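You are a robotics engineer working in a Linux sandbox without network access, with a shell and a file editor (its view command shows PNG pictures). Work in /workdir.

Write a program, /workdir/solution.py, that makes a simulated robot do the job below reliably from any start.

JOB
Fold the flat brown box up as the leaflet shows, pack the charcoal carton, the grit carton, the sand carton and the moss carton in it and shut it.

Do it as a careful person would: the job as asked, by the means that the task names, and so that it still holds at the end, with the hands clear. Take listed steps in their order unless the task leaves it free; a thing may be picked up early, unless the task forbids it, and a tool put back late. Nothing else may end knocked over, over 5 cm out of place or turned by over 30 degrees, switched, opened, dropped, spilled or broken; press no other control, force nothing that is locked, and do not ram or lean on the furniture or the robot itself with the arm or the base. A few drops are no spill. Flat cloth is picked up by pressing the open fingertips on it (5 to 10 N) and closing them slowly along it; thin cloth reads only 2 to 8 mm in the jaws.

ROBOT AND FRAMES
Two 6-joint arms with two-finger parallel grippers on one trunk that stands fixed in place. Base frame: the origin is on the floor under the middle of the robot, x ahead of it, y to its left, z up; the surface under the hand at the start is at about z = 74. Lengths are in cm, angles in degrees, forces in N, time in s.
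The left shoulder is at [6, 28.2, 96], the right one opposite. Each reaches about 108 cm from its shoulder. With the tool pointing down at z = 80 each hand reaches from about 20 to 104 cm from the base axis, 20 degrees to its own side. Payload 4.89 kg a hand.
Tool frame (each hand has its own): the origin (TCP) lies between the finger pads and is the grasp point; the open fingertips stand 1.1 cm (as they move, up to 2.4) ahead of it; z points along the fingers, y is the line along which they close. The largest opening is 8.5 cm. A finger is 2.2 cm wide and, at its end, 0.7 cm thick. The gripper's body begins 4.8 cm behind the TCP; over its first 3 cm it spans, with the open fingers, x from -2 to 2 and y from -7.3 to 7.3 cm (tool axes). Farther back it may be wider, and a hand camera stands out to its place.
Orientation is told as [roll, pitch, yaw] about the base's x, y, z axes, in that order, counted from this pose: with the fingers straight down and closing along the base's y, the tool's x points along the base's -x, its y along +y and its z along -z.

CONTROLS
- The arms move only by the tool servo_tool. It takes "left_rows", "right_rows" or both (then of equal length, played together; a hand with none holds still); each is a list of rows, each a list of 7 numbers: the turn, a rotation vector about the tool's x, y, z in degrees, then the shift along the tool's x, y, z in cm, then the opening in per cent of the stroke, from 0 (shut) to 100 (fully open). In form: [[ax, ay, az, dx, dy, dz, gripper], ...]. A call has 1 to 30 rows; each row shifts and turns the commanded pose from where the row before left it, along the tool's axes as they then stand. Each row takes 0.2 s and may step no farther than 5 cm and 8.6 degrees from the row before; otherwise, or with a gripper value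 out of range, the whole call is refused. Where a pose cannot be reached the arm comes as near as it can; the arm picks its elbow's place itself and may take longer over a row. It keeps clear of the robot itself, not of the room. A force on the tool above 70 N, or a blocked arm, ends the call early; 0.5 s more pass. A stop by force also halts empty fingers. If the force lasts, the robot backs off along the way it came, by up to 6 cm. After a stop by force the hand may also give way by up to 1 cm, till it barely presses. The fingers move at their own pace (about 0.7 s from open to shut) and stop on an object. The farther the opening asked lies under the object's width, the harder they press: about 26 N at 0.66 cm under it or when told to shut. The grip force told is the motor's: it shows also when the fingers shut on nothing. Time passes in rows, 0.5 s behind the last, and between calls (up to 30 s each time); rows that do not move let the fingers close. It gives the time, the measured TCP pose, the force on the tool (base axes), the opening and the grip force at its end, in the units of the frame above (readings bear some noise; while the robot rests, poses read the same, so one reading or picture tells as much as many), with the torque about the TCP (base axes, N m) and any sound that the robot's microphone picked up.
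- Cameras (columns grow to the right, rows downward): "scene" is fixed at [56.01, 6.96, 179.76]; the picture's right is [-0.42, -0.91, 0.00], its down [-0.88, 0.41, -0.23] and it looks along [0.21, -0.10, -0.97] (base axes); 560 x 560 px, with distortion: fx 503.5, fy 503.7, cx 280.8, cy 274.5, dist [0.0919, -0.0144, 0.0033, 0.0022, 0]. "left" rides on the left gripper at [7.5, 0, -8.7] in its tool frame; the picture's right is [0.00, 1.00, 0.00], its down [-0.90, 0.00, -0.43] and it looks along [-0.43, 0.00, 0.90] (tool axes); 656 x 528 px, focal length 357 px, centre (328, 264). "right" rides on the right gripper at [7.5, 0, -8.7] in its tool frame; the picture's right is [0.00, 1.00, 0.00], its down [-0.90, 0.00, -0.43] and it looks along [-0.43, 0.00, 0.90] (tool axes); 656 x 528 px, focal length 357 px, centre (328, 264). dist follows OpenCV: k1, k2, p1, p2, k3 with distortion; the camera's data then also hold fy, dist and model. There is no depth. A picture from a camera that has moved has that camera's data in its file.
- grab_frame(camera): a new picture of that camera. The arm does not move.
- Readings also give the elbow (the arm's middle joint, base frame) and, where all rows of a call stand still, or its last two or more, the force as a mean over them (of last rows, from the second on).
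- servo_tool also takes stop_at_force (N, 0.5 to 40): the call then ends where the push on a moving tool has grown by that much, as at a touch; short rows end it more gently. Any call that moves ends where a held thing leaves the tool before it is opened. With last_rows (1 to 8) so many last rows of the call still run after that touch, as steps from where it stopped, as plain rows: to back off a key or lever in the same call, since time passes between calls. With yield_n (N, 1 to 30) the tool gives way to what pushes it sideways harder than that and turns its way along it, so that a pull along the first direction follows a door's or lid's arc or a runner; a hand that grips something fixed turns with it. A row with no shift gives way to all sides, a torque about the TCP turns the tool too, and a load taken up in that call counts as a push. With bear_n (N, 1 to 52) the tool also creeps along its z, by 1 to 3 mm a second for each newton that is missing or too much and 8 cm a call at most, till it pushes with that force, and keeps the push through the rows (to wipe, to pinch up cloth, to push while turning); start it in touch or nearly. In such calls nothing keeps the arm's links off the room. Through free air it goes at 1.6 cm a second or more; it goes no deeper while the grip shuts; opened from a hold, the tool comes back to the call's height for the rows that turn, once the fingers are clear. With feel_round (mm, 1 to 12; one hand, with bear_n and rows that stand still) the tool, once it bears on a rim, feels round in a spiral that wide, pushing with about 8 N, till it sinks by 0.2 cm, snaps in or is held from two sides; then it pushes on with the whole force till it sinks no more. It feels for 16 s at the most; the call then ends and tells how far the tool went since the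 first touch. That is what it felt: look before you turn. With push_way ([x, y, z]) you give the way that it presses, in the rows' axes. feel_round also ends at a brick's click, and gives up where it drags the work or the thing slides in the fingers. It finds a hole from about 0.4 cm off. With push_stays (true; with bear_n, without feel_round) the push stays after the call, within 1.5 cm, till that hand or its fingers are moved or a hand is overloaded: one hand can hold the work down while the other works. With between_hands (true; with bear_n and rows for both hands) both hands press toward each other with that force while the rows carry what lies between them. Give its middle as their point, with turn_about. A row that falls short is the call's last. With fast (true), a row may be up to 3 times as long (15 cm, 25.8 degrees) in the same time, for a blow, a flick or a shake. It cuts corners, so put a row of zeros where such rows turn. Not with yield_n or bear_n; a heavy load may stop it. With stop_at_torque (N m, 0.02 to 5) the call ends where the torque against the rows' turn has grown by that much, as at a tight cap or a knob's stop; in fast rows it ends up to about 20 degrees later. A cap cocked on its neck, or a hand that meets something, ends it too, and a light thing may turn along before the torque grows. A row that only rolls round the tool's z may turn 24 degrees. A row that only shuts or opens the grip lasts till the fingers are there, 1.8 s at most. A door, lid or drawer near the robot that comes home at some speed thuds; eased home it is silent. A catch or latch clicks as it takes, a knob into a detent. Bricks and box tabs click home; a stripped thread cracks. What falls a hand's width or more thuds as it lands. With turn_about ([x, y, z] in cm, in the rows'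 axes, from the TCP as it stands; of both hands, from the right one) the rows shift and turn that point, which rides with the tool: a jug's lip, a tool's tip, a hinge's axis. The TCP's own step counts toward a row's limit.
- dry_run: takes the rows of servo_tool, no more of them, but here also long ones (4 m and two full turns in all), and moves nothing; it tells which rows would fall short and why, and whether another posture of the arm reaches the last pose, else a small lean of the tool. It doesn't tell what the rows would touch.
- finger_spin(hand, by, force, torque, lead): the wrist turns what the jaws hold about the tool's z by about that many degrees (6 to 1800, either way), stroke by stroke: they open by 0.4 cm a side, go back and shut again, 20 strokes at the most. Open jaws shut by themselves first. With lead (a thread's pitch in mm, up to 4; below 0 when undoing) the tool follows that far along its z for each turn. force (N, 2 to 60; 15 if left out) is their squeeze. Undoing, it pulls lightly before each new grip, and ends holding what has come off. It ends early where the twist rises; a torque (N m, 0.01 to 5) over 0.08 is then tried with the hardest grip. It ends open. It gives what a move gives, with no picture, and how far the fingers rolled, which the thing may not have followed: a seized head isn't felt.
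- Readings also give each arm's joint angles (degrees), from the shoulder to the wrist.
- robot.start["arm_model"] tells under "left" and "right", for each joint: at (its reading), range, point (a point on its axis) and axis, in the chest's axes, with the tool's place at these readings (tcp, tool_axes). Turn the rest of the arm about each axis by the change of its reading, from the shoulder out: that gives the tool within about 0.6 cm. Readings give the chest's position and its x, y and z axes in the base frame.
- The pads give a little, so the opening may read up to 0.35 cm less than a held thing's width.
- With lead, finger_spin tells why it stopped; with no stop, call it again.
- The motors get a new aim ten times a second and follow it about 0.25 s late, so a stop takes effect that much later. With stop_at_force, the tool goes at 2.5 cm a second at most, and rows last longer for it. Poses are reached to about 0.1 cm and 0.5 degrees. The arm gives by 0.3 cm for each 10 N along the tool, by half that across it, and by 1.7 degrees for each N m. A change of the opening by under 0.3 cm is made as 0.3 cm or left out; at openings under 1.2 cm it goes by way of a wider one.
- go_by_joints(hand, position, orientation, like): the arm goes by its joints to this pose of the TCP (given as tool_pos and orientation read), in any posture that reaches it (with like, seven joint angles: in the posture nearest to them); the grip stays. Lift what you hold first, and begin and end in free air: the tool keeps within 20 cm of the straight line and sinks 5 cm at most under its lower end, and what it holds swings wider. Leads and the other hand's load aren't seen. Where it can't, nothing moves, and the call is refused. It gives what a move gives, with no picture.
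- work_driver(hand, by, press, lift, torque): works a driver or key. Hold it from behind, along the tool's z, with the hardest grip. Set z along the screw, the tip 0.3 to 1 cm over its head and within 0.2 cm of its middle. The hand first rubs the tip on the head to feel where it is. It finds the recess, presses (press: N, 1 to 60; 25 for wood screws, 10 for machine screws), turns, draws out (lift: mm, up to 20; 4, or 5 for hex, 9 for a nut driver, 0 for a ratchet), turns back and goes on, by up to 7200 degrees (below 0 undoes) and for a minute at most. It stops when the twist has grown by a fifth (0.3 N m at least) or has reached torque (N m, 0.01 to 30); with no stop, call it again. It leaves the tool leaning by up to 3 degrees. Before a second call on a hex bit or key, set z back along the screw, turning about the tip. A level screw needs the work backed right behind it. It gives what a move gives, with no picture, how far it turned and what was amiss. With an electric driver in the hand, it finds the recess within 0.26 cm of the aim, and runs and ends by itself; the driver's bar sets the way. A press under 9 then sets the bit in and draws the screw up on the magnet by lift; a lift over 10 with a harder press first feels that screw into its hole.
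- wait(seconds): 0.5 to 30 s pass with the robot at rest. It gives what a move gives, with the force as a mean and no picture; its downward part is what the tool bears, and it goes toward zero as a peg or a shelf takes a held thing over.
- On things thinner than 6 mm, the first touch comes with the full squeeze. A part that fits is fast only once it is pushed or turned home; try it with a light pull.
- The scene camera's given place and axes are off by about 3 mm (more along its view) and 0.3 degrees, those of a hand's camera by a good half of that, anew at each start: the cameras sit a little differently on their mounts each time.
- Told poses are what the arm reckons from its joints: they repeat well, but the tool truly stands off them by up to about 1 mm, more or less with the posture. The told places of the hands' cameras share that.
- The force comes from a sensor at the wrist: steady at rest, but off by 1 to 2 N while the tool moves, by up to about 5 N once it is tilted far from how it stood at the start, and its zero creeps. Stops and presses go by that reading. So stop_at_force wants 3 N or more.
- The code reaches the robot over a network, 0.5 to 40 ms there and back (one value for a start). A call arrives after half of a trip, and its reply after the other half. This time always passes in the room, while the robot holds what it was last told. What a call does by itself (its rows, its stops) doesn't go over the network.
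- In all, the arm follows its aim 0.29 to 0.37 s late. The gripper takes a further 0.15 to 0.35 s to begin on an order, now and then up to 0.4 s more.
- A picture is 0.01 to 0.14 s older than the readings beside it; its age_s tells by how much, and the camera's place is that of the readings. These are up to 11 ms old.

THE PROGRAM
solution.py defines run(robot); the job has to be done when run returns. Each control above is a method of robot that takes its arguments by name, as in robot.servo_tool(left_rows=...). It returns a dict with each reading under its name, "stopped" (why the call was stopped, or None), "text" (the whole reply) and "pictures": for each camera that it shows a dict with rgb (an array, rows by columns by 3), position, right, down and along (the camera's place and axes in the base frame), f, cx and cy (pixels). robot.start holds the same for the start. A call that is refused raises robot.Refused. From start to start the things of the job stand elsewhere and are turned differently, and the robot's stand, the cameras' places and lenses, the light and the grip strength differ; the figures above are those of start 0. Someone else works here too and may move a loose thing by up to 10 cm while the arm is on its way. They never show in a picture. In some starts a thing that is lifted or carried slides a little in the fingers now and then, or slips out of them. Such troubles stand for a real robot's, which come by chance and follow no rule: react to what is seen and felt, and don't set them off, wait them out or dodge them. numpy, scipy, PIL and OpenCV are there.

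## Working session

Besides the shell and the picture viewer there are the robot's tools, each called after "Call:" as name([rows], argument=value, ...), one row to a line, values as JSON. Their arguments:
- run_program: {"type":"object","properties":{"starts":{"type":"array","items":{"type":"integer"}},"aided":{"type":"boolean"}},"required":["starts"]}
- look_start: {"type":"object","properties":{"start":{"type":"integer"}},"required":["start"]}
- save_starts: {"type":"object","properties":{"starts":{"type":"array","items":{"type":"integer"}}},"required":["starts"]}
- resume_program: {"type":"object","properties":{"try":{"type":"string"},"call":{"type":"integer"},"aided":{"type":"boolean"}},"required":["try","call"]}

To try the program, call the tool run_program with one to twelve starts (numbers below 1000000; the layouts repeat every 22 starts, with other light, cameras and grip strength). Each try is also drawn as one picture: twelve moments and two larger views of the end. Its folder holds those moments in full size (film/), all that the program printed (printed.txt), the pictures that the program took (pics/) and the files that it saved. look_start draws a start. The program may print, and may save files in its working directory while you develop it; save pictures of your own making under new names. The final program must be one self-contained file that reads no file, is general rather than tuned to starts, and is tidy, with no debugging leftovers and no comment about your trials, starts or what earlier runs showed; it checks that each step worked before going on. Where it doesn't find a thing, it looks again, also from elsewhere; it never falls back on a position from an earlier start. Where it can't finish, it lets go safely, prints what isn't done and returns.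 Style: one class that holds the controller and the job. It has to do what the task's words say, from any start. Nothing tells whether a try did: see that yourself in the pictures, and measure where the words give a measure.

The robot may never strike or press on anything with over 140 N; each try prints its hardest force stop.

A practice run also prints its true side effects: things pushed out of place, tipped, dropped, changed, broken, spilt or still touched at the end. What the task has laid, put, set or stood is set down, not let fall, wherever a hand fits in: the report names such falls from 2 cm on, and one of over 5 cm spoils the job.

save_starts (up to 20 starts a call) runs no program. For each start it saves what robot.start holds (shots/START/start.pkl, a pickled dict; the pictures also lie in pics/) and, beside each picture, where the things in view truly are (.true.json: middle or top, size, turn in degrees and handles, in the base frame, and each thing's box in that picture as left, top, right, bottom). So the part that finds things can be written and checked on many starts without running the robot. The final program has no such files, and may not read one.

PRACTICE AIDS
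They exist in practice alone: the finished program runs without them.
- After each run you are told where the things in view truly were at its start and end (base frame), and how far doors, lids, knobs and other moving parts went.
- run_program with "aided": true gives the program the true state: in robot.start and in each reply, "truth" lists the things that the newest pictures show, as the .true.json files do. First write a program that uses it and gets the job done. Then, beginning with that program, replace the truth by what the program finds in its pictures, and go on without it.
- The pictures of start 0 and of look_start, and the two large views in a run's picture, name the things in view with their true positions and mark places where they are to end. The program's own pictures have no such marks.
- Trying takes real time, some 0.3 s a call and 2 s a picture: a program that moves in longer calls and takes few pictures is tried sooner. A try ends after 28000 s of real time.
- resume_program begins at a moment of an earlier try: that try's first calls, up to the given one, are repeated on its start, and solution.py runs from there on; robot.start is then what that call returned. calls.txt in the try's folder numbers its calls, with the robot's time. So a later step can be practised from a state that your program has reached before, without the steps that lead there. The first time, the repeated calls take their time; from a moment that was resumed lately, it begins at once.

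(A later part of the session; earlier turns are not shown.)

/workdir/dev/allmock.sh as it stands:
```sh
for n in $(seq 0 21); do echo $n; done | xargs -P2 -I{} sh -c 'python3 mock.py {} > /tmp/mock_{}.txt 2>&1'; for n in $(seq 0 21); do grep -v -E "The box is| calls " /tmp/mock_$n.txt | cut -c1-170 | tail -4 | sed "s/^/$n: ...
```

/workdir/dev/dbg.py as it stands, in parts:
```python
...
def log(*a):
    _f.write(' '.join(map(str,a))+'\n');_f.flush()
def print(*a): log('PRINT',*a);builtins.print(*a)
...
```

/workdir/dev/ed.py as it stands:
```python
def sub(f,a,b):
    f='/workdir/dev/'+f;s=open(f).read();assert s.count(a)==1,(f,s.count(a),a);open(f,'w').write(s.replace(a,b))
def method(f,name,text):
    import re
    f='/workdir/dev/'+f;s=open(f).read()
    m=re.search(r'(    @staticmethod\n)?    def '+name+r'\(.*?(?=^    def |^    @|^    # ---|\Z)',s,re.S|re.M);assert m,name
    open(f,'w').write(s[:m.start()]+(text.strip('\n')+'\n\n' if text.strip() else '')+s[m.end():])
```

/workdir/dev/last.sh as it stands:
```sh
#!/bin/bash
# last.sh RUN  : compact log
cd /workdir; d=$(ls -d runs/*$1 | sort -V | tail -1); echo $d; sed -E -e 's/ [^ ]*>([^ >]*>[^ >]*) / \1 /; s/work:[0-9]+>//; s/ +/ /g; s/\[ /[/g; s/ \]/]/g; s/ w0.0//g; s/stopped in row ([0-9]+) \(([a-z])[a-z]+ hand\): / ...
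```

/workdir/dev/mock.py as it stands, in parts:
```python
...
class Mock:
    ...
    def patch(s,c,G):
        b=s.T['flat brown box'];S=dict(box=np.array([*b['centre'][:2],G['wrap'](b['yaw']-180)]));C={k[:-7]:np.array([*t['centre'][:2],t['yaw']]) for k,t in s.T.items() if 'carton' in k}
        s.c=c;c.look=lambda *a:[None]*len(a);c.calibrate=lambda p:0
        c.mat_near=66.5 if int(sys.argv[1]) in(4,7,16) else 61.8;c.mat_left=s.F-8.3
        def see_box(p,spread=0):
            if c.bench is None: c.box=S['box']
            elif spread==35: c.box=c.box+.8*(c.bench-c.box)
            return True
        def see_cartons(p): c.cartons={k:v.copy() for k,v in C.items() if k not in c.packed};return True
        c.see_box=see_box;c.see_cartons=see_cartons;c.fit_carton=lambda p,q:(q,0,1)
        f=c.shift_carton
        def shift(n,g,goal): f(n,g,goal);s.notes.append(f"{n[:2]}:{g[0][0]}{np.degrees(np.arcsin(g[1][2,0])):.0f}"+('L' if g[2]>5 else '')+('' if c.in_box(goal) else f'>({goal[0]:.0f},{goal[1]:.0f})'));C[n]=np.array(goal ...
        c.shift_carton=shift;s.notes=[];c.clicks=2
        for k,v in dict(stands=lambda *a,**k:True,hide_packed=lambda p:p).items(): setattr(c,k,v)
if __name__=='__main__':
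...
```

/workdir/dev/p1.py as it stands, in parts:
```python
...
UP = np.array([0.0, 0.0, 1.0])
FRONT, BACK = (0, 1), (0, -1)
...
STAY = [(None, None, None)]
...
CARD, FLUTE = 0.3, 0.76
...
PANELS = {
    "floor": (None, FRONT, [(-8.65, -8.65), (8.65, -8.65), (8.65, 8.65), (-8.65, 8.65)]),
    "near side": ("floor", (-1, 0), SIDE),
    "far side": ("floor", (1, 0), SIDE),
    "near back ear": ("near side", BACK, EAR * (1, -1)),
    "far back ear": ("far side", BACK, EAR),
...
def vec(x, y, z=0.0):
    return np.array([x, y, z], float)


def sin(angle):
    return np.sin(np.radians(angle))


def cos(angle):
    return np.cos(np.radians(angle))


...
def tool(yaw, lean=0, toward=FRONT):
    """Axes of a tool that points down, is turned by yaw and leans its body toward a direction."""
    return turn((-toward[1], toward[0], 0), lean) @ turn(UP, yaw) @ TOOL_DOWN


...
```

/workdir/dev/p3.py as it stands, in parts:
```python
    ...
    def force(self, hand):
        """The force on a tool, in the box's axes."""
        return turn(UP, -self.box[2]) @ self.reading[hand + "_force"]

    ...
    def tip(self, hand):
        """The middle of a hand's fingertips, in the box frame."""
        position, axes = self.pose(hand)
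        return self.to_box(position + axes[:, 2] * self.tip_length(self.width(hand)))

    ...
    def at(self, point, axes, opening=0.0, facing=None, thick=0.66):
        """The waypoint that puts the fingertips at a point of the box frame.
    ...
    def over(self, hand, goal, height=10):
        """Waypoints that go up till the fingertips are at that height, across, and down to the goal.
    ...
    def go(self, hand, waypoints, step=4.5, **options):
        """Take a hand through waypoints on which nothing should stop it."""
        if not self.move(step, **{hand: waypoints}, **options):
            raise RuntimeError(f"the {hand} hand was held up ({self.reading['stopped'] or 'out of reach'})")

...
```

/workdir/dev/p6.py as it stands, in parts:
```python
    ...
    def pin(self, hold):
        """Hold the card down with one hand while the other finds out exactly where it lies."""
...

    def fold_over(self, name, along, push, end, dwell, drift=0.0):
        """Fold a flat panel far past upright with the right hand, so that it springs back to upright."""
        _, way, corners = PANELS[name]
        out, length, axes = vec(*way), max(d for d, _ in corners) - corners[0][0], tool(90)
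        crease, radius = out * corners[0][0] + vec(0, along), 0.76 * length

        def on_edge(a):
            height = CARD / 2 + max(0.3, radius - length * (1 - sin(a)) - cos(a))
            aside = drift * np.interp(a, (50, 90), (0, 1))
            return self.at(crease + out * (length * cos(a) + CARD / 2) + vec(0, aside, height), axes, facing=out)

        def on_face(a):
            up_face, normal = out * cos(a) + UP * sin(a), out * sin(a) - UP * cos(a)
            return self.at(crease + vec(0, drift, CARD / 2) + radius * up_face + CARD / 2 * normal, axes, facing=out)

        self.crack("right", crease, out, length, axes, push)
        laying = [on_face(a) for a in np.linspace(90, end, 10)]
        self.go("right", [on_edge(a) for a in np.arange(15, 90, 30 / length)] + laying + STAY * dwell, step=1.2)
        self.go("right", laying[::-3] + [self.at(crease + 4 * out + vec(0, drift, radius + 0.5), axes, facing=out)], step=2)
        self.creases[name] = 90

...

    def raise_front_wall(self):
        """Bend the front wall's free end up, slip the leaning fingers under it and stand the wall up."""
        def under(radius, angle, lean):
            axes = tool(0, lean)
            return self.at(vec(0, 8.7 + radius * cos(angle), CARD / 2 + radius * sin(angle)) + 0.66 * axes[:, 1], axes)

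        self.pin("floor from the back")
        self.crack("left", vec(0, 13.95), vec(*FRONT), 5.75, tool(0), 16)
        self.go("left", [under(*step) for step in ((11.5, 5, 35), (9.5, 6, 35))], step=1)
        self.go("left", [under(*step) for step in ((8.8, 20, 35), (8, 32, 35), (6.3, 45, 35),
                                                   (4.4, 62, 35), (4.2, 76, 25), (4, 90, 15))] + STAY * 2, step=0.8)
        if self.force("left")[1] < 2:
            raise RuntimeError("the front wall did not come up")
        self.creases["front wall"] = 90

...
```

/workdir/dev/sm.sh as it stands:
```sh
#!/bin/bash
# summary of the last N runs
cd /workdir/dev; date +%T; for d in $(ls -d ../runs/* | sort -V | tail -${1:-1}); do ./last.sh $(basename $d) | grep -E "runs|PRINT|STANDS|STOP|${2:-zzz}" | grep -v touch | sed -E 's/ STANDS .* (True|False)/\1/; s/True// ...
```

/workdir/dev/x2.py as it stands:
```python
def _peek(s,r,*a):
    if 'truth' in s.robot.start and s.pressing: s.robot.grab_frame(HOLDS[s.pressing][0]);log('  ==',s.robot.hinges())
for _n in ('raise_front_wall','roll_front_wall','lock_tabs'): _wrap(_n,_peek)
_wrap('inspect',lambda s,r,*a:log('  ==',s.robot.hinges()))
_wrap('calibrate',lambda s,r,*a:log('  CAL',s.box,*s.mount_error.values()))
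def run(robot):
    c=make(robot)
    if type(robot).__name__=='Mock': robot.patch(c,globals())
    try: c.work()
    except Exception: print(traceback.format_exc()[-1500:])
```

Call:
run_program(starts=[2,4,19,20], aided=true)

```text
start 2: the program ran to its end; ended at 205 s after 100 calls; force stops 0; side effects: none; picture: runs/034_start2/film.png
truly, at the start (base frame, cm): flat brown box middle [75.2, -25.1, 74.1], turned 150.0 degrees; charcoal carton middle [87.4, 7.7, 75.0], turned 85.0 degrees; flat brown box inside top [75.2, -25.2, 74.3], turned 150.0 degrees; grit carton middle [66.8, 1.7, 75.0], turned 25.0 degrees; sand carton middle [98.0, -3.0, 75.0], turned -178.0 degrees; moss carton middle [97.1, 10.1, 75.0], turned -1.0 degrees; flat brown box lid middle [64.2, -44.3, 74.1], turned to -0.0 degrees (shut 90.0, open 0.0); flat brown box left lid wing middle [73.0, -49.7, 74.1], turned to 0.0 degrees (shut 90.0, open 0.0); flat brown box back wall middle [69.6, -34.9, 74.1], turned to -0.0 degrees (shut 90.0, open 0.0); flat brown box lid flap middle [59.1, -53.3, 74.1], turned to 0.0 degrees (shut 90.0, open 0.0); flat brown box right lid wing middle [55.2, -39.5, 74.1], turned to 0.0 degrees (shut 90.0, open 0.0); finial middle [68.2, 23.4, 75.4], turned -90.0 degrees; flat brown box left back ear middle [79.5, -40.5, 74.1], turned to 0.0 degrees (shut 90.0, open 0.0); finial middle [72.8, 23.4, 75.4], turned -90.0 degrees; finial middle [68.2, 28.0, 75.4], turned -90.0 degrees; flat brown box right back ear middle [59.8, -29.2, 74.1], turned to 0.0 degrees (shut 90.0, open 0.0)
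truly, at the end (base frame, cm): flat brown box middle [70.3, -22.7, 74.1], turned 178.0 degrees; charcoal carton middle [87.4, 7.7, 75.0], turned 85.0 degrees; flat brown box inside top [70.3, -22.9, 74.3], turned 178.0 degrees; grit carton middle [66.9, 7.0, 75.0], turned 25.0 degrees; sand carton middle [98.0, -3.0, 75.0], turned -178.0 degrees; moss carton middle [97.1, 10.1, 75.0], turned -1.0 degrees; flat brown box front wall middle [70.7, -11.4, 74.2], turned to 0.8 degrees (shut 90.0, open 0.0); flat brown box inner wall middle [70.9, -7.0, 76.6], turned to 62.7 degrees (shut 90.0, open 0.0); flat brown box right front ear middle [64.6, -14.1, 77.1], turned to 88.6 degrees (shut 90.0, open 0.0); flat brown box left front ear middle [76.7, -14.6, 77.1], turned to 88.8 degrees (shut 90.0, open 0.0); flat brown box wall top middle [70.9, -8.4, 74.2], turned to 2.0 degrees (shut 90.0, open 0.0); flat brown box right back ear middle [63.9, -30.7, 77.1], turned to 90.9 degrees (shut 90.0, open 0.0); flat brown box left back ear middle [76.0, -31.3, 77.1], turned to 88.9 degrees (shut 90.0, open 0.0); flat brown box back wall middle [69.8, -34.0, 74.2], turned to 0.1 degrees (shut 90.0, open 0.0); flat brown box right side middle [61.4, -22.3, 76.8], turned to 84.1 degrees (shut 90.0, open 0.0); flat brown box left side middle [79.2, -23.1, 76.8], turned to 82.8 degrees (shut 90.0, open 0.0)
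truly, parts that move: flat brown box lid turns from 90 (shut) to 0 (open) degrees: -0 at the start, -0.2 to 0.1 on the way, -0.2 at the end; flat brown box left lid wing turns from 90 (shut) to 0 (open) degrees: 0 at the start, 0 to 0.5 on the way, 0.5 at the end; flat brown box back wall turns from 90 (shut) to 0 (open) degrees: -0 at the start, -0.1 to 0.2 on the way, 0.1 at the end; flat brown box lid flap turns from 90 (shut) to 0 (open) degrees: 0 at the start, 0 to 0.4 on the way, 0.4 at the end; flat brown box right lid wing turns from 90 (shut) to 0 (open) degrees: 0 at the start, 0 to 0.8 on the way, 0.7 at the end; flat brown box left back ear turns from 90 (shut) to 0 (open) degrees: 0 at the start, -78.9 to 165 on the way, 88.9 at the end; flat brown box right back ear turns from 90 (shut) to 0 (open) degrees: 0 at the start, -78.2 to 168.9 on the way, 90.9 at the end; flat brown box left side turns from 90 (shut) to 0 (open) degrees: -0 at the start, -0 to 161.3 on the way, 82.8 at the end
Setback: the front wall did not come up.
Traceback (most recent call last):
  File "solution.py", line 1021, in attempt
    step()
    ~~~~^^
  File "solution.py", line 1088, in wrapped
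    r=f(s,*a,**k);after(s,r,*a);return r
  File "solution.py", line 889, in raise_front_wall
    raise RuntimeError("the front wall did not come up")
RuntimeError: the front wall did not come up

During handling of the above exception, another exception occurred:

Traceback (most recent call last):
  File "solution.py", line 1103, in run
    try: c.work()
         ~~~~~~^^
  File "solution.py", line 1044, in work
    if not self.attempt(step):
           ~~~~~~~~~~~~^^^^^^
  File "solution.py", line 1025, in attempt
    self.withdraw()
    ~~~~~~~~~~~~~^^
  File "solution.py", line 1009, in withdraw
    self.move(**{hand: self.over(hand, self.aim[hand], 24)[:1]})
                       ~~~~~~~~~^^^^^^^^^^^^^^^^^^^^^^^^^^
  File "solution.py", line 175, in over
    halfway = [(self.within_reach(hand, (here + there) / 2, axes), axes, goal[2])] * int(np.ptp(yaws) > 150)
                                                                         ~~~~^^^
IndexError: tuple index out of range

start 4: the program ran to its end; ended at 72 s after 39 calls; force stops 1, the hardest at 70 N; side effects: kit box left side is still touched; picture: runs/034_start4/film.png
truly, at the start (base frame, cm): flat brown box middle [82.4, -21.9, 74.2], turned -160.0 degrees; charcoal carton middle [79.7, 8.8, 75.0], turned -121.0 degrees; flat brown box inside top [82.5, -22.0, 74.3], turned -160.0 degrees; grit carton middle [90.8, 4.3, 75.0], turned -106.0 degrees; sand carton middle [90.4, 20.4, 75.0], turned -145.0 degrees; moss carton middle [99.8, 6.5, 75.0], turned 72.0 degrees; finial middle [73.2, 28.4, 75.4], turned -90.0 degrees; finial middle [73.2, 33.0, 75.4], turned -90.0 degrees; finial middle [77.8, 28.4, 75.4], turned -90.0 degrees; finial middle [77.8, 33.0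, 75.4], turned -90.0 degrees; corner post middle [86.8, 31.5, 81.9], turned -90.0 degrees; corner post middle [91.4, 31.5, 81.9], turned -90.0 degrees; flat brown box right front ear middle [68.0, -15.1, 74.2], turned to 0.0 degrees (shut 90.0, open 0.0); flat brown box right side middle [71.8, -25.7, 74.2], turned to -0.0 degrees (shut 90.0, open 0.0); top frame middle [77.2, 47.2, 74.5], turned -90.0 degrees; corner post middle [96.0, 31.5, 81.9], turned -90.0 degrees
truly, at the end (base frame, cm): flat brown box middle [74.2, -19.2, 74.2], turned -180.0 degrees; charcoal carton middle [79.7, 8.8, 75.0], turned -121.0 degrees; flat brown box inside top [74.2, -19.4, 74.3], turned -180.0 degrees; grit carton middle [90.8, 4.3, 75.0], turned -106.0 degrees; sand carton middle [90.4, 20.4, 75.0], turned -145.0 degrees; moss carton middle [99.8, 6.5, 75.0], turned 72.0 degrees; flat brown box left side middle [85.5, -19.2, 74.1], turned to -0.0 degrees (shut 90.0, open 0.0); flat brown box left back ear middle [85.6, -30.4, 74.2], turned to 1.3 degrees (shut 90.0, open 0.0); flat brown box right side middle [65.8, -19.2, 76.8], turned to 94.4 degrees (shut 90.0, open 0.0); flat brown box left front ear middle [85.5, -7.9, 74.2], turned to 0.1 degrees (shut 90.0, open 0.0); flat brown box front wall middle [74.2, -7.9, 74.2], turned to 0.1 degrees (shut 90.0, open 0.0); flat brown box wall top middle [74.2, -4.9, 74.2], turned to 0.2 degrees (shut 90.0, open 0.0); flat brown box inner wall middle [74.2, -1.9, 74.2], turned to 0.0 degrees (shut 90.0, open 0.0); flat brown box back wall middle [74.3, -30.5, 74.1], turned to 0.0 degrees (shut 90.0, open 0.0); flat brown box right back ear middle [63.8, -29.7, 77.0], turned to -43.9 degrees (shut 90.0, open 0.0); flat brown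 box left lid wing middle [84.6, -41.6, 74.2], turned to 0.6 degrees (shut 90.0, open 0.0)
truly, parts that move: flat brown box right front ear turns from 90 (shut) to 0 (open) degrees: 0 at the start, 0 to 0.1 on the way, 0.1 at the end; flat brown box right side turns from 90 (shut) to 0 (open) degrees: -0 at the start, -0.3 to 161.1 on the way, 94.4 at the end; flat brown box right back ear turns from 90 (shut) to 0 (open) degrees: -0 at the start, -78.9 to 0.1 on the way, -43.9 at the end; flat brown box right lid wing turns from 90 (shut) to 0 (open) degrees: -0 at the start, -0 to 0.4 on the way, 0.4 at the end; flat brown box back wall turns from 90 (shut) to 0 (open) degrees: -0.1 at the start, -0.1 to 0.2 on the way, 0 at the end; flat brown box inner wall turns from 90 (shut) to 0 (open) degrees: 0 at the start, 0 to 0.1 on the way, 0 at the end; flat brown box lid turns from 90 (shut) to 0 (open) degrees: 0.1 at the start, -0.2 to 0.1 on the way, -0.2 at the end; flat brown box wall top turns from 90 (shut) to 0 (open) degrees: -0 at the start, -0 to 0.2 on the way, 0.2 at the end
Setback: the right hand was held up (stopped in row 5 (left hand): the force on the tool passed its limit at 70 N (the readings are from after the stop); the commanded pose is now the measured one).
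^^^^^^^^^^^^^^^^^^^^^^^^^^^^^^^^^^^^^^^^^^^^
  File "solution.py", line 839, in fold_over
    self.crack("right", crease, out, length, axes, push)
    ~~~~~~~~~~^^^^^^^^^^^^^^^^^^^^^^^^^^^^^^^^^^^^^^^^^^
  File "solution.py", line 810, in crack
    self.go(hand, [edge(radius, depth)] * 2, step=0.4)
    ~~~~~~~^^^^^^^^^^^^^^^^^^^^^^^^^^^^^^^^^^^^^^^^^^^
  File "solution.py", line 222, in go
    raise RuntimeError(f"the {hand} hand was held up ({self.reading['stopped'] or 'out of reach'})")
RuntimeError: the right hand was held up (stopped in row 5 (left hand): the force on the tool passed its limit at 70 N (the readings are from after the stop); the commanded pose is now the measured one)

During handling of the above exception, another exception occurred:

Traceback (most recent call last):
  File "solution.py", line 1103, in run
    try: c.work()
         ~~~~~~^^
  File "solution.py", line 1044, in work
    if not self.attempt(step):
           ~~~~~~~~~~~~^^^^^^
  File "solution.py", line 1025, in attempt
    self.withdraw()
    ~~~~~~~~~~~~~^^
  File "solution.py", line 1009, in withdraw
    self.move(**{hand: self.over(hand, self.aim[hand], 24)[:1]})
                       ~~~~~~~~~^^^^^^^^^^^^^^^^^^^^^^^^^^
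  File "solution.py", line 175, in over
    halfway = [(self.within_reach(hand, (here + there) / 2, axes), axes, goal[2])] * int(np.ptp(yaws) > 150)
                                                                         ~~~~^^^
IndexError: tuple index out of range

start 19: the program ran to its end; ended at 221 s after 109 calls; force stops 0; side effects: none; picture: runs/034_start19/film.png
truly, at the start (base frame, cm): flat brown box middle [84.6, -5.8, 74.2], turned 158.0 degrees; charcoal carton middle [64.1, 4.2, 75.0], turned 83.0 degrees; flat brown box inside top [84.6, -6.0, 74.3], turned 158.0 degrees; grit carton middle [76.2, 22.7, 75.0], turned -15.0 degrees; sand carton middle [93.7, 24.8, 75.0], turned 40.0 degrees; moss carton middle [66.7, 25.7, 75.0], turned -156.0 degrees; flat brown box right lid wing middle [66.9, -22.9, 74.1], turned to -0.0 degrees (shut 90.0, open 0.0); flat brown box lid middle [76.5, -26.4, 74.1], turned to 0.1 degrees (shut 90.0, open 0.0); flat brown box lid flap middle [72.7, -36.0, 74.1], turned to -0.0 degrees (shut 90.0, open 0.0); flat brown box right back ear middle [70.0, -12.1, 74.2], turned to -0.0 degrees (shut 90.0, open 0.0); flat brown box back wall middle [80.5, -16.3, 74.2], turned to -0.1 degrees (shut 90.0, open 0.0); flat brown box left lid wing middle [86.0, -30.5, 74.1], turned to -0.0 degrees (shut 90.0, open 0.0); finial middle [68.2, 43.4, 75.4], turned -90.0 degrees; finial middle [72.8, 43.4, 75.4], turned -90.0 degrees; finial middle [68.2, 48.0, 75.4], turned -90.0 degrees; flat brown box left back ear middle [91.0, -20.4, 74.2], turned to -0.0 degrees (shut 90.0, open 0.0)
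truly, at the end (base frame, cm): flat brown box middle [69.5, -9.0, 74.1], turned 179.0 degrees; charcoal carton middle [74.2, 31.9, 75.0], turned 85.0 degrees; flat brown box inside top [69.5, -9.1, 74.3], turned 179.0 degrees; grit carton middle [76.2, 22.7, 75.0], turned -15.0 degrees; sand carton middle [93.7, 24.8, 75.0], turned 40.0 degrees; moss carton middle [66.7, 25.7, 75.0], turned -156.0 degrees; flat brown box front wall middle [69.8, 2.4, 74.2], turned to 0.7 degrees (shut 90.0, open 0.0); flat brown box right front ear middle [63.7, -0.5, 77.1], turned to 89.4 degrees (shut 90.0, open 0.0); flat brown box left front ear middle [75.7, -0.7, 77.1], turned to 88.7 degrees (shut 90.0, open 0.0); flat brown box wall top middle [69.8, 5.1, 74.5], turned to 64.3 degrees (shut 90.0, open 0.0); flat brown box inner wall middle [69.8, 6.1, 77.3], turned to 6.8 degrees (shut 90.0, open 0.0); flat brown box right back ear middle [63.3, -17.2, 77.1], turned to 89.5 degrees (shut 90.0, open 0.0); flat brown box left back ear middle [75.3, -17.4, 77.1], turned to 90.1 degrees (shut 90.0, open 0.0); flat brown box back wall middle [69.2, -20.3, 74.2], turned to 0.0 degrees (shut 90.0, open 0.0); flat brown box right side middle [60.6, -8.8, 76.8], turned to 84.3 degrees (shut 90.0, open 0.0); flat brown box left side middle [78.5, -9.2, 76.8], turned to 83.1 degrees (shut 90.0, open 0.0)
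truly, parts that move: flat brown box right lid wing turns from 90 (shut) to 0 (open) degrees: -0 at the start, -0 to 1.2 on the way, 1.1 at the end; flat brown box lid turns from 90 (shut) to 0 (open) degrees: 0.1 at the start, -0.2 to 0.1 on the way, -0.2 at the end; flat brown box lid flap turns from 90 (shut) to 0 (open) degrees: -0 at the start, -0 to 0.5 on the way, 0.5 at the end; flat brown box right back ear turns from 90 (shut) to 0 (open) degrees: -0 at the start, -78.8 to 166.2 on the way, 89.5 at the end; flat brown box back wall turns from 90 (shut) to 0 (open) degrees: -0.1 at the start, -0.1 to 0.3 on the way, 0 at the end; flat brown box left lid wing turns from 90 (shut) to 0 (open) degrees: -0 at the start, -0 to 0.6 on the way, 0.5 at the end; flat brown box left back ear turns from 90 (shut) to 0 (open) degrees: -0 at the start, -78.9 to 167.5 on the way, 90.1 at the end; flat brown box right front ear turns from 90 (shut) to 0 (open) degrees: 0 at the start, -78.8 to 165.9 on the way, 89.4 at the end
Setback: the inner wall did not come down against the front wall.
Traceback (most recent call last):
  File "solution.py", line 1021, in attempt
    step()
    ~~~~^^
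  File "solution.py", line 1088, in wrapped
    r=f(s,*a,**k);after(s,r,*a);return r
  File "solution.py", line 913, in roll_front_wall
    raise RuntimeError("the inner wall did not come down against the front wall")
RuntimeError: the inner wall did not come down against the front wall

During handling of the above exception, another exception occurred:

Traceback (most recent call last):
  File "solution.py", line 1103, in run
    try: c.work()
         ~~~~~~^^
  File "solution.py", line 1044, in work
    if not self.attempt(step):
           ~~~~~~~~~~~~^^^^^^
  File "solution.py", line 1025, in attempt
    self.withdraw()
    ~~~~~~~~~~~~~^^
  File "solution.py", line 1009, in withdraw
    self.move(**{hand: self.over(hand, self.aim[hand], 24)[:1]})
                       ~~~~~~~~~^^^^^^^^^^^^^^^^^^^^^^^^^^
  File "solution.py", line 175, in over
    halfway = [(self.within_reach(hand, (here + there) / 2, axes), axes, goal[2])] * int(np.ptp(yaws) > 150)
                                                                         ~~~~^^^
IndexError: tuple index out of range

start 20: the program ran to its end; ended at 192 s after 95 calls; force stops 0; side effects: none; picture: runs/034_start20/film.png
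truly, at the start (base frame, cm): flat brown box middle [75.9, -30.9, 74.2], turned -177.0 degrees; charcoal carton middle [63.8, -2.9, 75.0], turned -47.0 degrees; flat brown box inside top [75.9, -31.1, 74.3], turned -177.0 degrees; grit carton middle [82.0, 2.3, 75.0], turned 167.0 degrees; sand carton middle [72.8, 3.1, 75.0], turned 132.0 degrees; moss carton middle [91.8, 7.9, 75.0], turned -104.0 degrees; flat brown box right side middle [64.6, -31.6, 74.2], turned to -0.0 degrees (shut 90.0, open 0.0); flat brown box right back ear middle [65.2, -42.8, 74.2], turned to -0.0 degrees (shut 90.0, open 0.0); finial middle [68.2, 23.4, 75.4], turned -90.0 degrees; flat brown box right front ear middle [63.9, -20.3, 74.2], turned to 0.0 degrees (shut 90.0, open 0.0); finial middle [68.2, 28.0, 75.4], turned -90.0 degrees; flat brown box right lid wing middle [66.9, -54.0, 74.1], turned to -0.0 degrees (shut 90.0, open 0.0); flat brown box back wall middle [76.5, -42.2, 74.2], turned to -0.1 degrees (shut 90.0, open 0.0); finial middle [72.8, 23.4, 75.4], turned -90.0 degrees; finial middle [72.8, 28.0, 75.4], turned -90.0 degrees; corner post middle [81.8, 26.5, 81.9], turned -90.0 degrees
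truly, at the end (base frame, cm): flat brown box middle [70.5, -23.2, 74.1], turned -179.0 degrees; charcoal carton middle [65.6, 12.1, 75.0], turned -47.0 degrees; flat brown box inside top [70.5, -23.4, 74.3], turned -179.0 degrees; grit carton middle [82.0, 2.3, 75.0], turned 167.0 degrees; sand carton middle [73.4, 6.7, 75.0], turned 131.0 degrees; moss carton middle [91.8, 7.9, 75.0], turned -104.0 degrees; flat brown box front wall middle [70.4, -11.9, 74.2], turned to 0.0 degrees (shut 90.0, open 0.0); flat brown box inner wall middle [70.3, -7.5, 76.6], turned to 60.8 degrees (shut 90.0, open 0.0); flat brown box right front ear middle [64.4, -14.9, 77.1], turned to 89.2 degrees (shut 90.0, open 0.0); flat brown box left front ear middle [76.4, -14.8, 77.1], turned to 89.0 degrees (shut 90.0, open 0.0); flat brown box wall top middle [70.3, -8.9, 74.2], turned to 4.9 degrees (shut 90.0, open 0.0); flat brown box left back ear middle [76.6, -31.6, 77.1], turned to 86.8 degrees (shut 90.0, open 0.0); flat brown box right back ear middle [64.6, -31.7, 77.1], turned to 88.3 degrees (shut 90.0, open 0.0); flat brown box back wall middle [70.6, -34.5, 74.2], turned to 0.0 degrees (shut 90.0, open 0.0); flat brown box left side middle [79.4, -23.1, 76.8], turned to 83.8 degrees (shut 90.0, open 0.0); flat brown box right side middle [61.6, -23.3, 76.8], turned to 84.8 degrees (shut 90.0, open 0.0)
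truly, parts that move: flat brown box right side turns from 90 (shut) to 0 (open) degrees: -0 at the start, -0.3 to 161.6 on the way, 84.8 at the end; flat brown box right back ear turns from 90 (shut) to 0 (open) degrees: -0 at the start, -78.9 to 164 on the way, 88.3 at the end; flat brown box right front ear turns from 90 (shut) to 0 (open) degrees: 0 at the start, -78.9 to 165.9 on the way, 89.2 at the end; flat brown box right lid wing turns from 90 (shut) to 0 (open) degrees: -0 at the start, -0 to 0.6 on the way, 0.6 at the end; flat brown box back wall turns from 90 (shut) to 0 (open) degrees: -0.1 at the start, -0.1 to 0.3 on the way, 0 at the end; flat brown box left side turns from 90 (shut) to 0 (open) degrees: -0 at the start, -0 to 161.4 on the way, 83.8 at the end; flat brown box left back ear turns from 90 (shut) to 0 (open) degrees: -0 at the start, -78.9 to 169.3 on the way, 86.8 at the end; flat brown box inner wall turns from 90 (shut) to 0 (open) degrees: 0 at the start, 0 to 60.9 on the way, 60.8 at the end
Setback: the front wall did not come up.
Traceback (most recent call last):
  File "solution.py", line 1021, in attempt
    step()
    ~~~~^^
  File "solution.py", line 1088, in wrapped
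    r=f(s,*a,**k);after(s,r,*a);return r
  File "solution.py", line 889, in raise_front_wall
    raise RuntimeError("the front wall did not come up")
RuntimeError: the front wall did not come up

During handling of the above exception, another exception occurred:

Traceback (most recent call last):
  File "solution.py", line 1103, in run
    try: c.work()
         ~~~~~~^^
  File "solution.py", line 1044, in work
    if not self.attempt(step):
           ~~~~~~~~~~~~^^^^^^
  File "solution.py", line 1025, in attempt
    self.withdraw()
    ~~~~~~~~~~~~~^^
  File "solution.py", line 1009, in withdraw
    self.move(**{hand: self.over(hand, self.aim[hand], 24)[:1]})
                       ~~~~~~~~~^^^^^^^^^^^^^^^^^^^^^^^^^^
  File "solution.py", line 175, in over
    halfway = [(self.within_reach(hand, (here + there) / 2, axes), axes, goal[2])] * int(np.ptp(yaws) > 150)
                                                                         ~~~~^^^
IndexError: tuple index out of range
```

```bash
cd /workdir/dev && ./sm.sh 4
```

```text
03:06:40
runs/034_start2| 0.66| 0.66| 0.64| 0.66| 0.61| 0.67|Setback: the front wall did not come up.|Traceback (most recent call last):|
runs/034_start4|37 t=68 fold_over:839>crack:810 r [14.56 -1.2 0.25] F[-1.6 -0.8 2.1] pin[-1 0 1] STOP5l the force on the tool passed its limit at 70 N (the readings are from after the stop); the commanded pose is now|Setback: the right hand was held up (STOP5l the force on the tool passed its limit at 70 N (the readings are from after the stop); the commanded pose is now the measured one).|^^^^^^^^^^^^^^^^^^^^^^^^^^^^^^^^^^^^^^^^^^^^|RuntimeError: the right hand was held up (STOP5l the force on the tool passed its limit at 70 N (the readings are from after the stop); the commanded pose is now the measured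 one)|
runs/034_start19| 0.68| 0.66| 0.66| 0.66| 0.59| 0.67|Setback: the inner wall did not come down against the front wall.|Traceback (most recent call last):|
runs/034_start20| 0.66| 0.64| 0.62| 0.66| 0.6| 0.68|Setback: the front wall did not come up.|Traceback (most recent call last):|
```

```bash
cd /workdir/dev; ./last.sh start4 | sed -n '/press:/,/^37/p' | cut -d' ' -f1,3- | cut -c1-130| sed 's/[a-z_]*:[0-9]*>//'; for s in 2 19; do ./last.sh start$s | grep -E "front_wall|==" | grep -v File | tail -n +4| head -22| cut -d' ' -f1,3- | sed 's/[a-z_]*:[0-9]*>//'; echo; done; tail -3 ../runs/034_start4/calls.txt
```

```text
23 press:231 l [0.07 2.05 2.7] F[-0.7 -0.6 -0.1] 
24 press:232 l [0.13 2.03 1.3] F[-0.6 -0.5 -0.5] 
25 press:233 l [0.16 2.01 0.8] F[-9.2 2.8 33.7] 
 True [73.91 -19.11 0.62] true [74.1, -19.2, 74.1] 1 
28 crack:807 r [-15.26 -1.03 0.] F[-0.5 -0.3 0.2] pin[-9 3 36] 
29 crack:810 r [-14.14 -1.1 -0.1] F[-10.9 -2.4 1.2] pin[-5 3 34] 
30 crack:810 r [-13.92 -1.12 -0.11] F[-16.7 -3. 3.] pin[1 0 33] 
31 crack:817 r [-11.86 -1.13 4.15] F[-9. -3.2 4.5] pin[2 0 33] 
32 crack:819 r [-15.24 -1. 0.61] F[-0.1 0.1 0.5] pin[1 0 34] 
33 fold_over:841 r [-5.1 -1. 1.32] F[-2.5 -1.2 25.2] pin[3 0 34] 
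34 fold_over:841 r [-5.1 -1. 1.31] F[-2.2 -1.1 25.4] pin[3 0 34] 
35 fold_over:842 r [-13.34 -1.06 4.66] F[0.4 -0.1 0.] pin[2 1 35] 
36 crack:807 r [15.15 -1.05 0.03] F[-0.5 -0.3 -0.2] pin[2 1 36] 
37 crack:810 r [14.56 -1.2 0.25] F[-1.6 -0.8 2.1] pin[-1 0 1] STOP5l the force on the tool passed its limit at 70 N 
92 crack:807 l [-0.06 20.89 0.01] F[-1.6 1.5 4.6] pin[-6 0 35] 
93 crack:810 l [-0.01 20.02 0.01] F[-1.9 11.5 6.9] pin[-6 -0 35] 
94 crack:810 l [0.03 19.89 0.02] F[-1.7 17.3 7.6] pin[-6 -2 34] 
95 crack:817 l [0.07 17.47 4.47] F[0.9 7.5 5.2] pin[-5 -4 34] 
96 crack:819 l [-0.11 20.93 0.39] F[-0.4 -0. 0.2] pin[-5 -4 35] 
97 raise_front_wall:885 l [0.09 19.31 0.88] F[-3. 17. 4.6] pin[-4 -5 34] 
98 raise_front_wall:886 l [0.05 9.3 3.91] F[-0.8 -0.5 -0.5] pin[-4 -5 34] 

92 crack:807 l [-0.02 20.97 -0.01] F[0. -0.4 -0.1] pin[-7 -2 35] 
93 crack:810 l [-0.06 20.11 0.] F[-1.9 13.9 2.9] pin[-7 -3 35] 
94 crack:817 l [0.01 17.66 4.65] F[-1.2 8.4 5.] pin[-6 -4 34] 
95 crack:819 l [-0.01 21.02 0.61] F[0.8 -0.3 0.2] pin[-6 -1 35] 
96 raise_front_wall:885 l [0.08 19.44 1.16] F[-1.5 19.9 6.2] pin[-6 -7 34] 
97 raise_front_wall:886 l [0.01 9.3 4.14] F[0.6 2.1 1.] pin[-6 -8 35] 
 true [69.5, -9.1, 74.1] -1 FW=4 IW=15 LBE=90 LFE=89 LS=83 RBE=90 RFE=89 RLW=1 RS=84 WT=124
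99 roll_front_wall:901 l [-0.01 9.29 9.39] F[0.4 -0.3 -0.1] pin[-5 -7 34] 
100 roll_front_wall:902 l [-0. 11.37 8.82] F[0.7 0. 0.5] w4.21 pin[-5 -7 35] 
101 roll_front_wall:904 l [0.01 6.96 5.25] F[0.2 0.2 0.1] w4.21 pin[-5 -6 34] 
102 roll_front_wall:905 l [0.02 6.97 2.93] F[-0.2 0.3 -0.2] w4.21 pin[-5 -6 34] 
103 roll_front_wall:907 l [0.01 7.16 2.28] F[0. -0.4 0.] w3.19 pin[-5 -6 34] 
104 roll_front_wall:907 l [0. 7.32 0.95] F[0.4 0.4 0.] w2.81 pin[-5 -6 34] 
105 roll_front_wall:909 l [-0.01 7.75 0.81] F[-0.3 -0.7 -0.4] pin[-5 -6 34] 
106 roll_front_wall:909 l [-0.02 7.96 0.83] F[-0.2 0.2 -0.5] pin[-5 -6 34] 
107 roll_front_wall:909 l [-0.04 8.17 0.85] F[0.3 -0.1 -0.8] pin[-5 -6 34] 

37 67.9 s servo_tool
38 70.2 s servo_tool
39 71.6 s servo_tool
```

```bash
cd /workdir/dev && python3 - <<'E'
from ed import *
sub('p7.py','self.over(hand, self.aim[hand], 24)[:1]','self.over(hand, (*self.aim[hand], None), 24)[:1]')
method('p6.py','crack','''
    def crack(self, hand, crease, out, length, axes, push):
        """Bend a flat panel halfway up: push on its edge, and let friction carry the edge along."""
        def edge(r, z):
            return self.at(crease + r * out + z * UP, axes, facing=out)

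        way = self.over(hand, edge(length + 0.7, 1), 8)
        for harder in (0, 2, 4):
            self.go(hand, way + [edge(length + 0.7, z) for z in (0.3, -0.1, -0.1)])
            # A push toward the robot bends the arm upward, so there the fingertips aim deeper.
            zero, radius, depth = self.force(hand) @ out, length - 0.03 * push, -0.15 - 0.2 * (out[0] > 0)
            for _ in range(5):
                self.go(hand, [edge(radius, depth)] * 2, step=0.4)
                missing, height = push + harder - (self.force(hand) @ out - zero), self.tip(hand)[2]
                if missing < 2 and height < 0.06:
                    break
                radius -= np.clip(0.045 * missing, 0, 0.5)
                depth -= np.clip(height, 0, 0.3)
            arc = np.linspace(0, 57, 14)[1:]
            self.go(hand, [edge(radius * cos(a), depth + (length - 0.3) * sin(a)) for a in arc])
            if self.force(hand) @ out - zero > 1.8:
                return
            way = [edge(length + 0.7, length)]
        raise RuntimeError("a panel's edge could not be lifted")
''')
method('p6.py','fold_over','''
    def fold_over(self, name, along, push, end, dwell, drift=0.0):
        """Fold a flat panel far past upright with the right hand, so that it springs back to upright."""
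        _, way, corners = PANELS[name]
        out, length, axes = vec(*way), max(d for d, _ in corners) - corners[0][0], tool(90)
        crease, radius = out * corners[0][0] + vec(0, along), 0.76 * length

        def on_face(a):
            up_face, normal = out * cos(a) + UP * sin(a), out * sin(a) - UP * cos(a)
            return self.at(crease + vec(0, drift, CARD / 2) + radius * up_face + CARD / 2 * normal, axes, facing=out)

        self.crack("right", crease, out, length, axes, push)
        laying = [on_face(a) for a in np.linspace(90, end, 10)]
        self.go("right", laying + STAY * dwell, step=0.8)
        self.go("right", laying[::-3] + [self.at(crease + 4 * out + vec(0, drift, radius + 0.5), axes, facing=out)], step=2)
        self.creases[name] = 90
''')
method('p6.py','raise_front_wall','''
    def raise_front_wall(self):
        """Bend the front wall's free end up, lead the whole wall up by it, and back it from outside."""
        self.pin("floor from the back")
        self.crack("left", vec(0, 13.95), vec(*FRONT), 5.75, tool(0), 16)
        arc = [(0, 8.65 + r * cos(a), r * sin(a)) for r, a in np.linspace((9.2, 33), (9.0, 88), 18)]
        way = [self.at(point, tool(0), facing=FRONT) for point in (*arc, (0, 11.3, 8.5), (0, 11.3, 4))]
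        self.go("left", way + [self.at((0, 8.7, 4), tool(0, 15), facing=FRONT)] + STAY, step=0.9)
        if self.force("left")[1] < 3:
            raise RuntimeError("the front wall did not come up")
        self.creases["front wall"] = 90
''')
sub('mock.py',"stands=lambda","fit=lambda *a:(a[3],99,1),stands=lambda")
sub('x2.py','print(traceback.format_exc()[-1500:])',"log(traceback.format_exc());print('CRASH',traceback.format_exc()[-200:])")
sub('allmock.sh','The box is|','The box is|99, 99|')
E
./mk.sh x2.py && python3 mock.py 17 | tail -3
```

```text
[99, 99, 99, 99, 99]
The box is folded, packed and shut.
17 calls 146 t 349 ch:l0 gr:l0 sa:l0 mo:l-14
```

```bash
cd /workdir/dev && sh allmock.sh | grep -v ^15 | head
```

```text
(no output)
```

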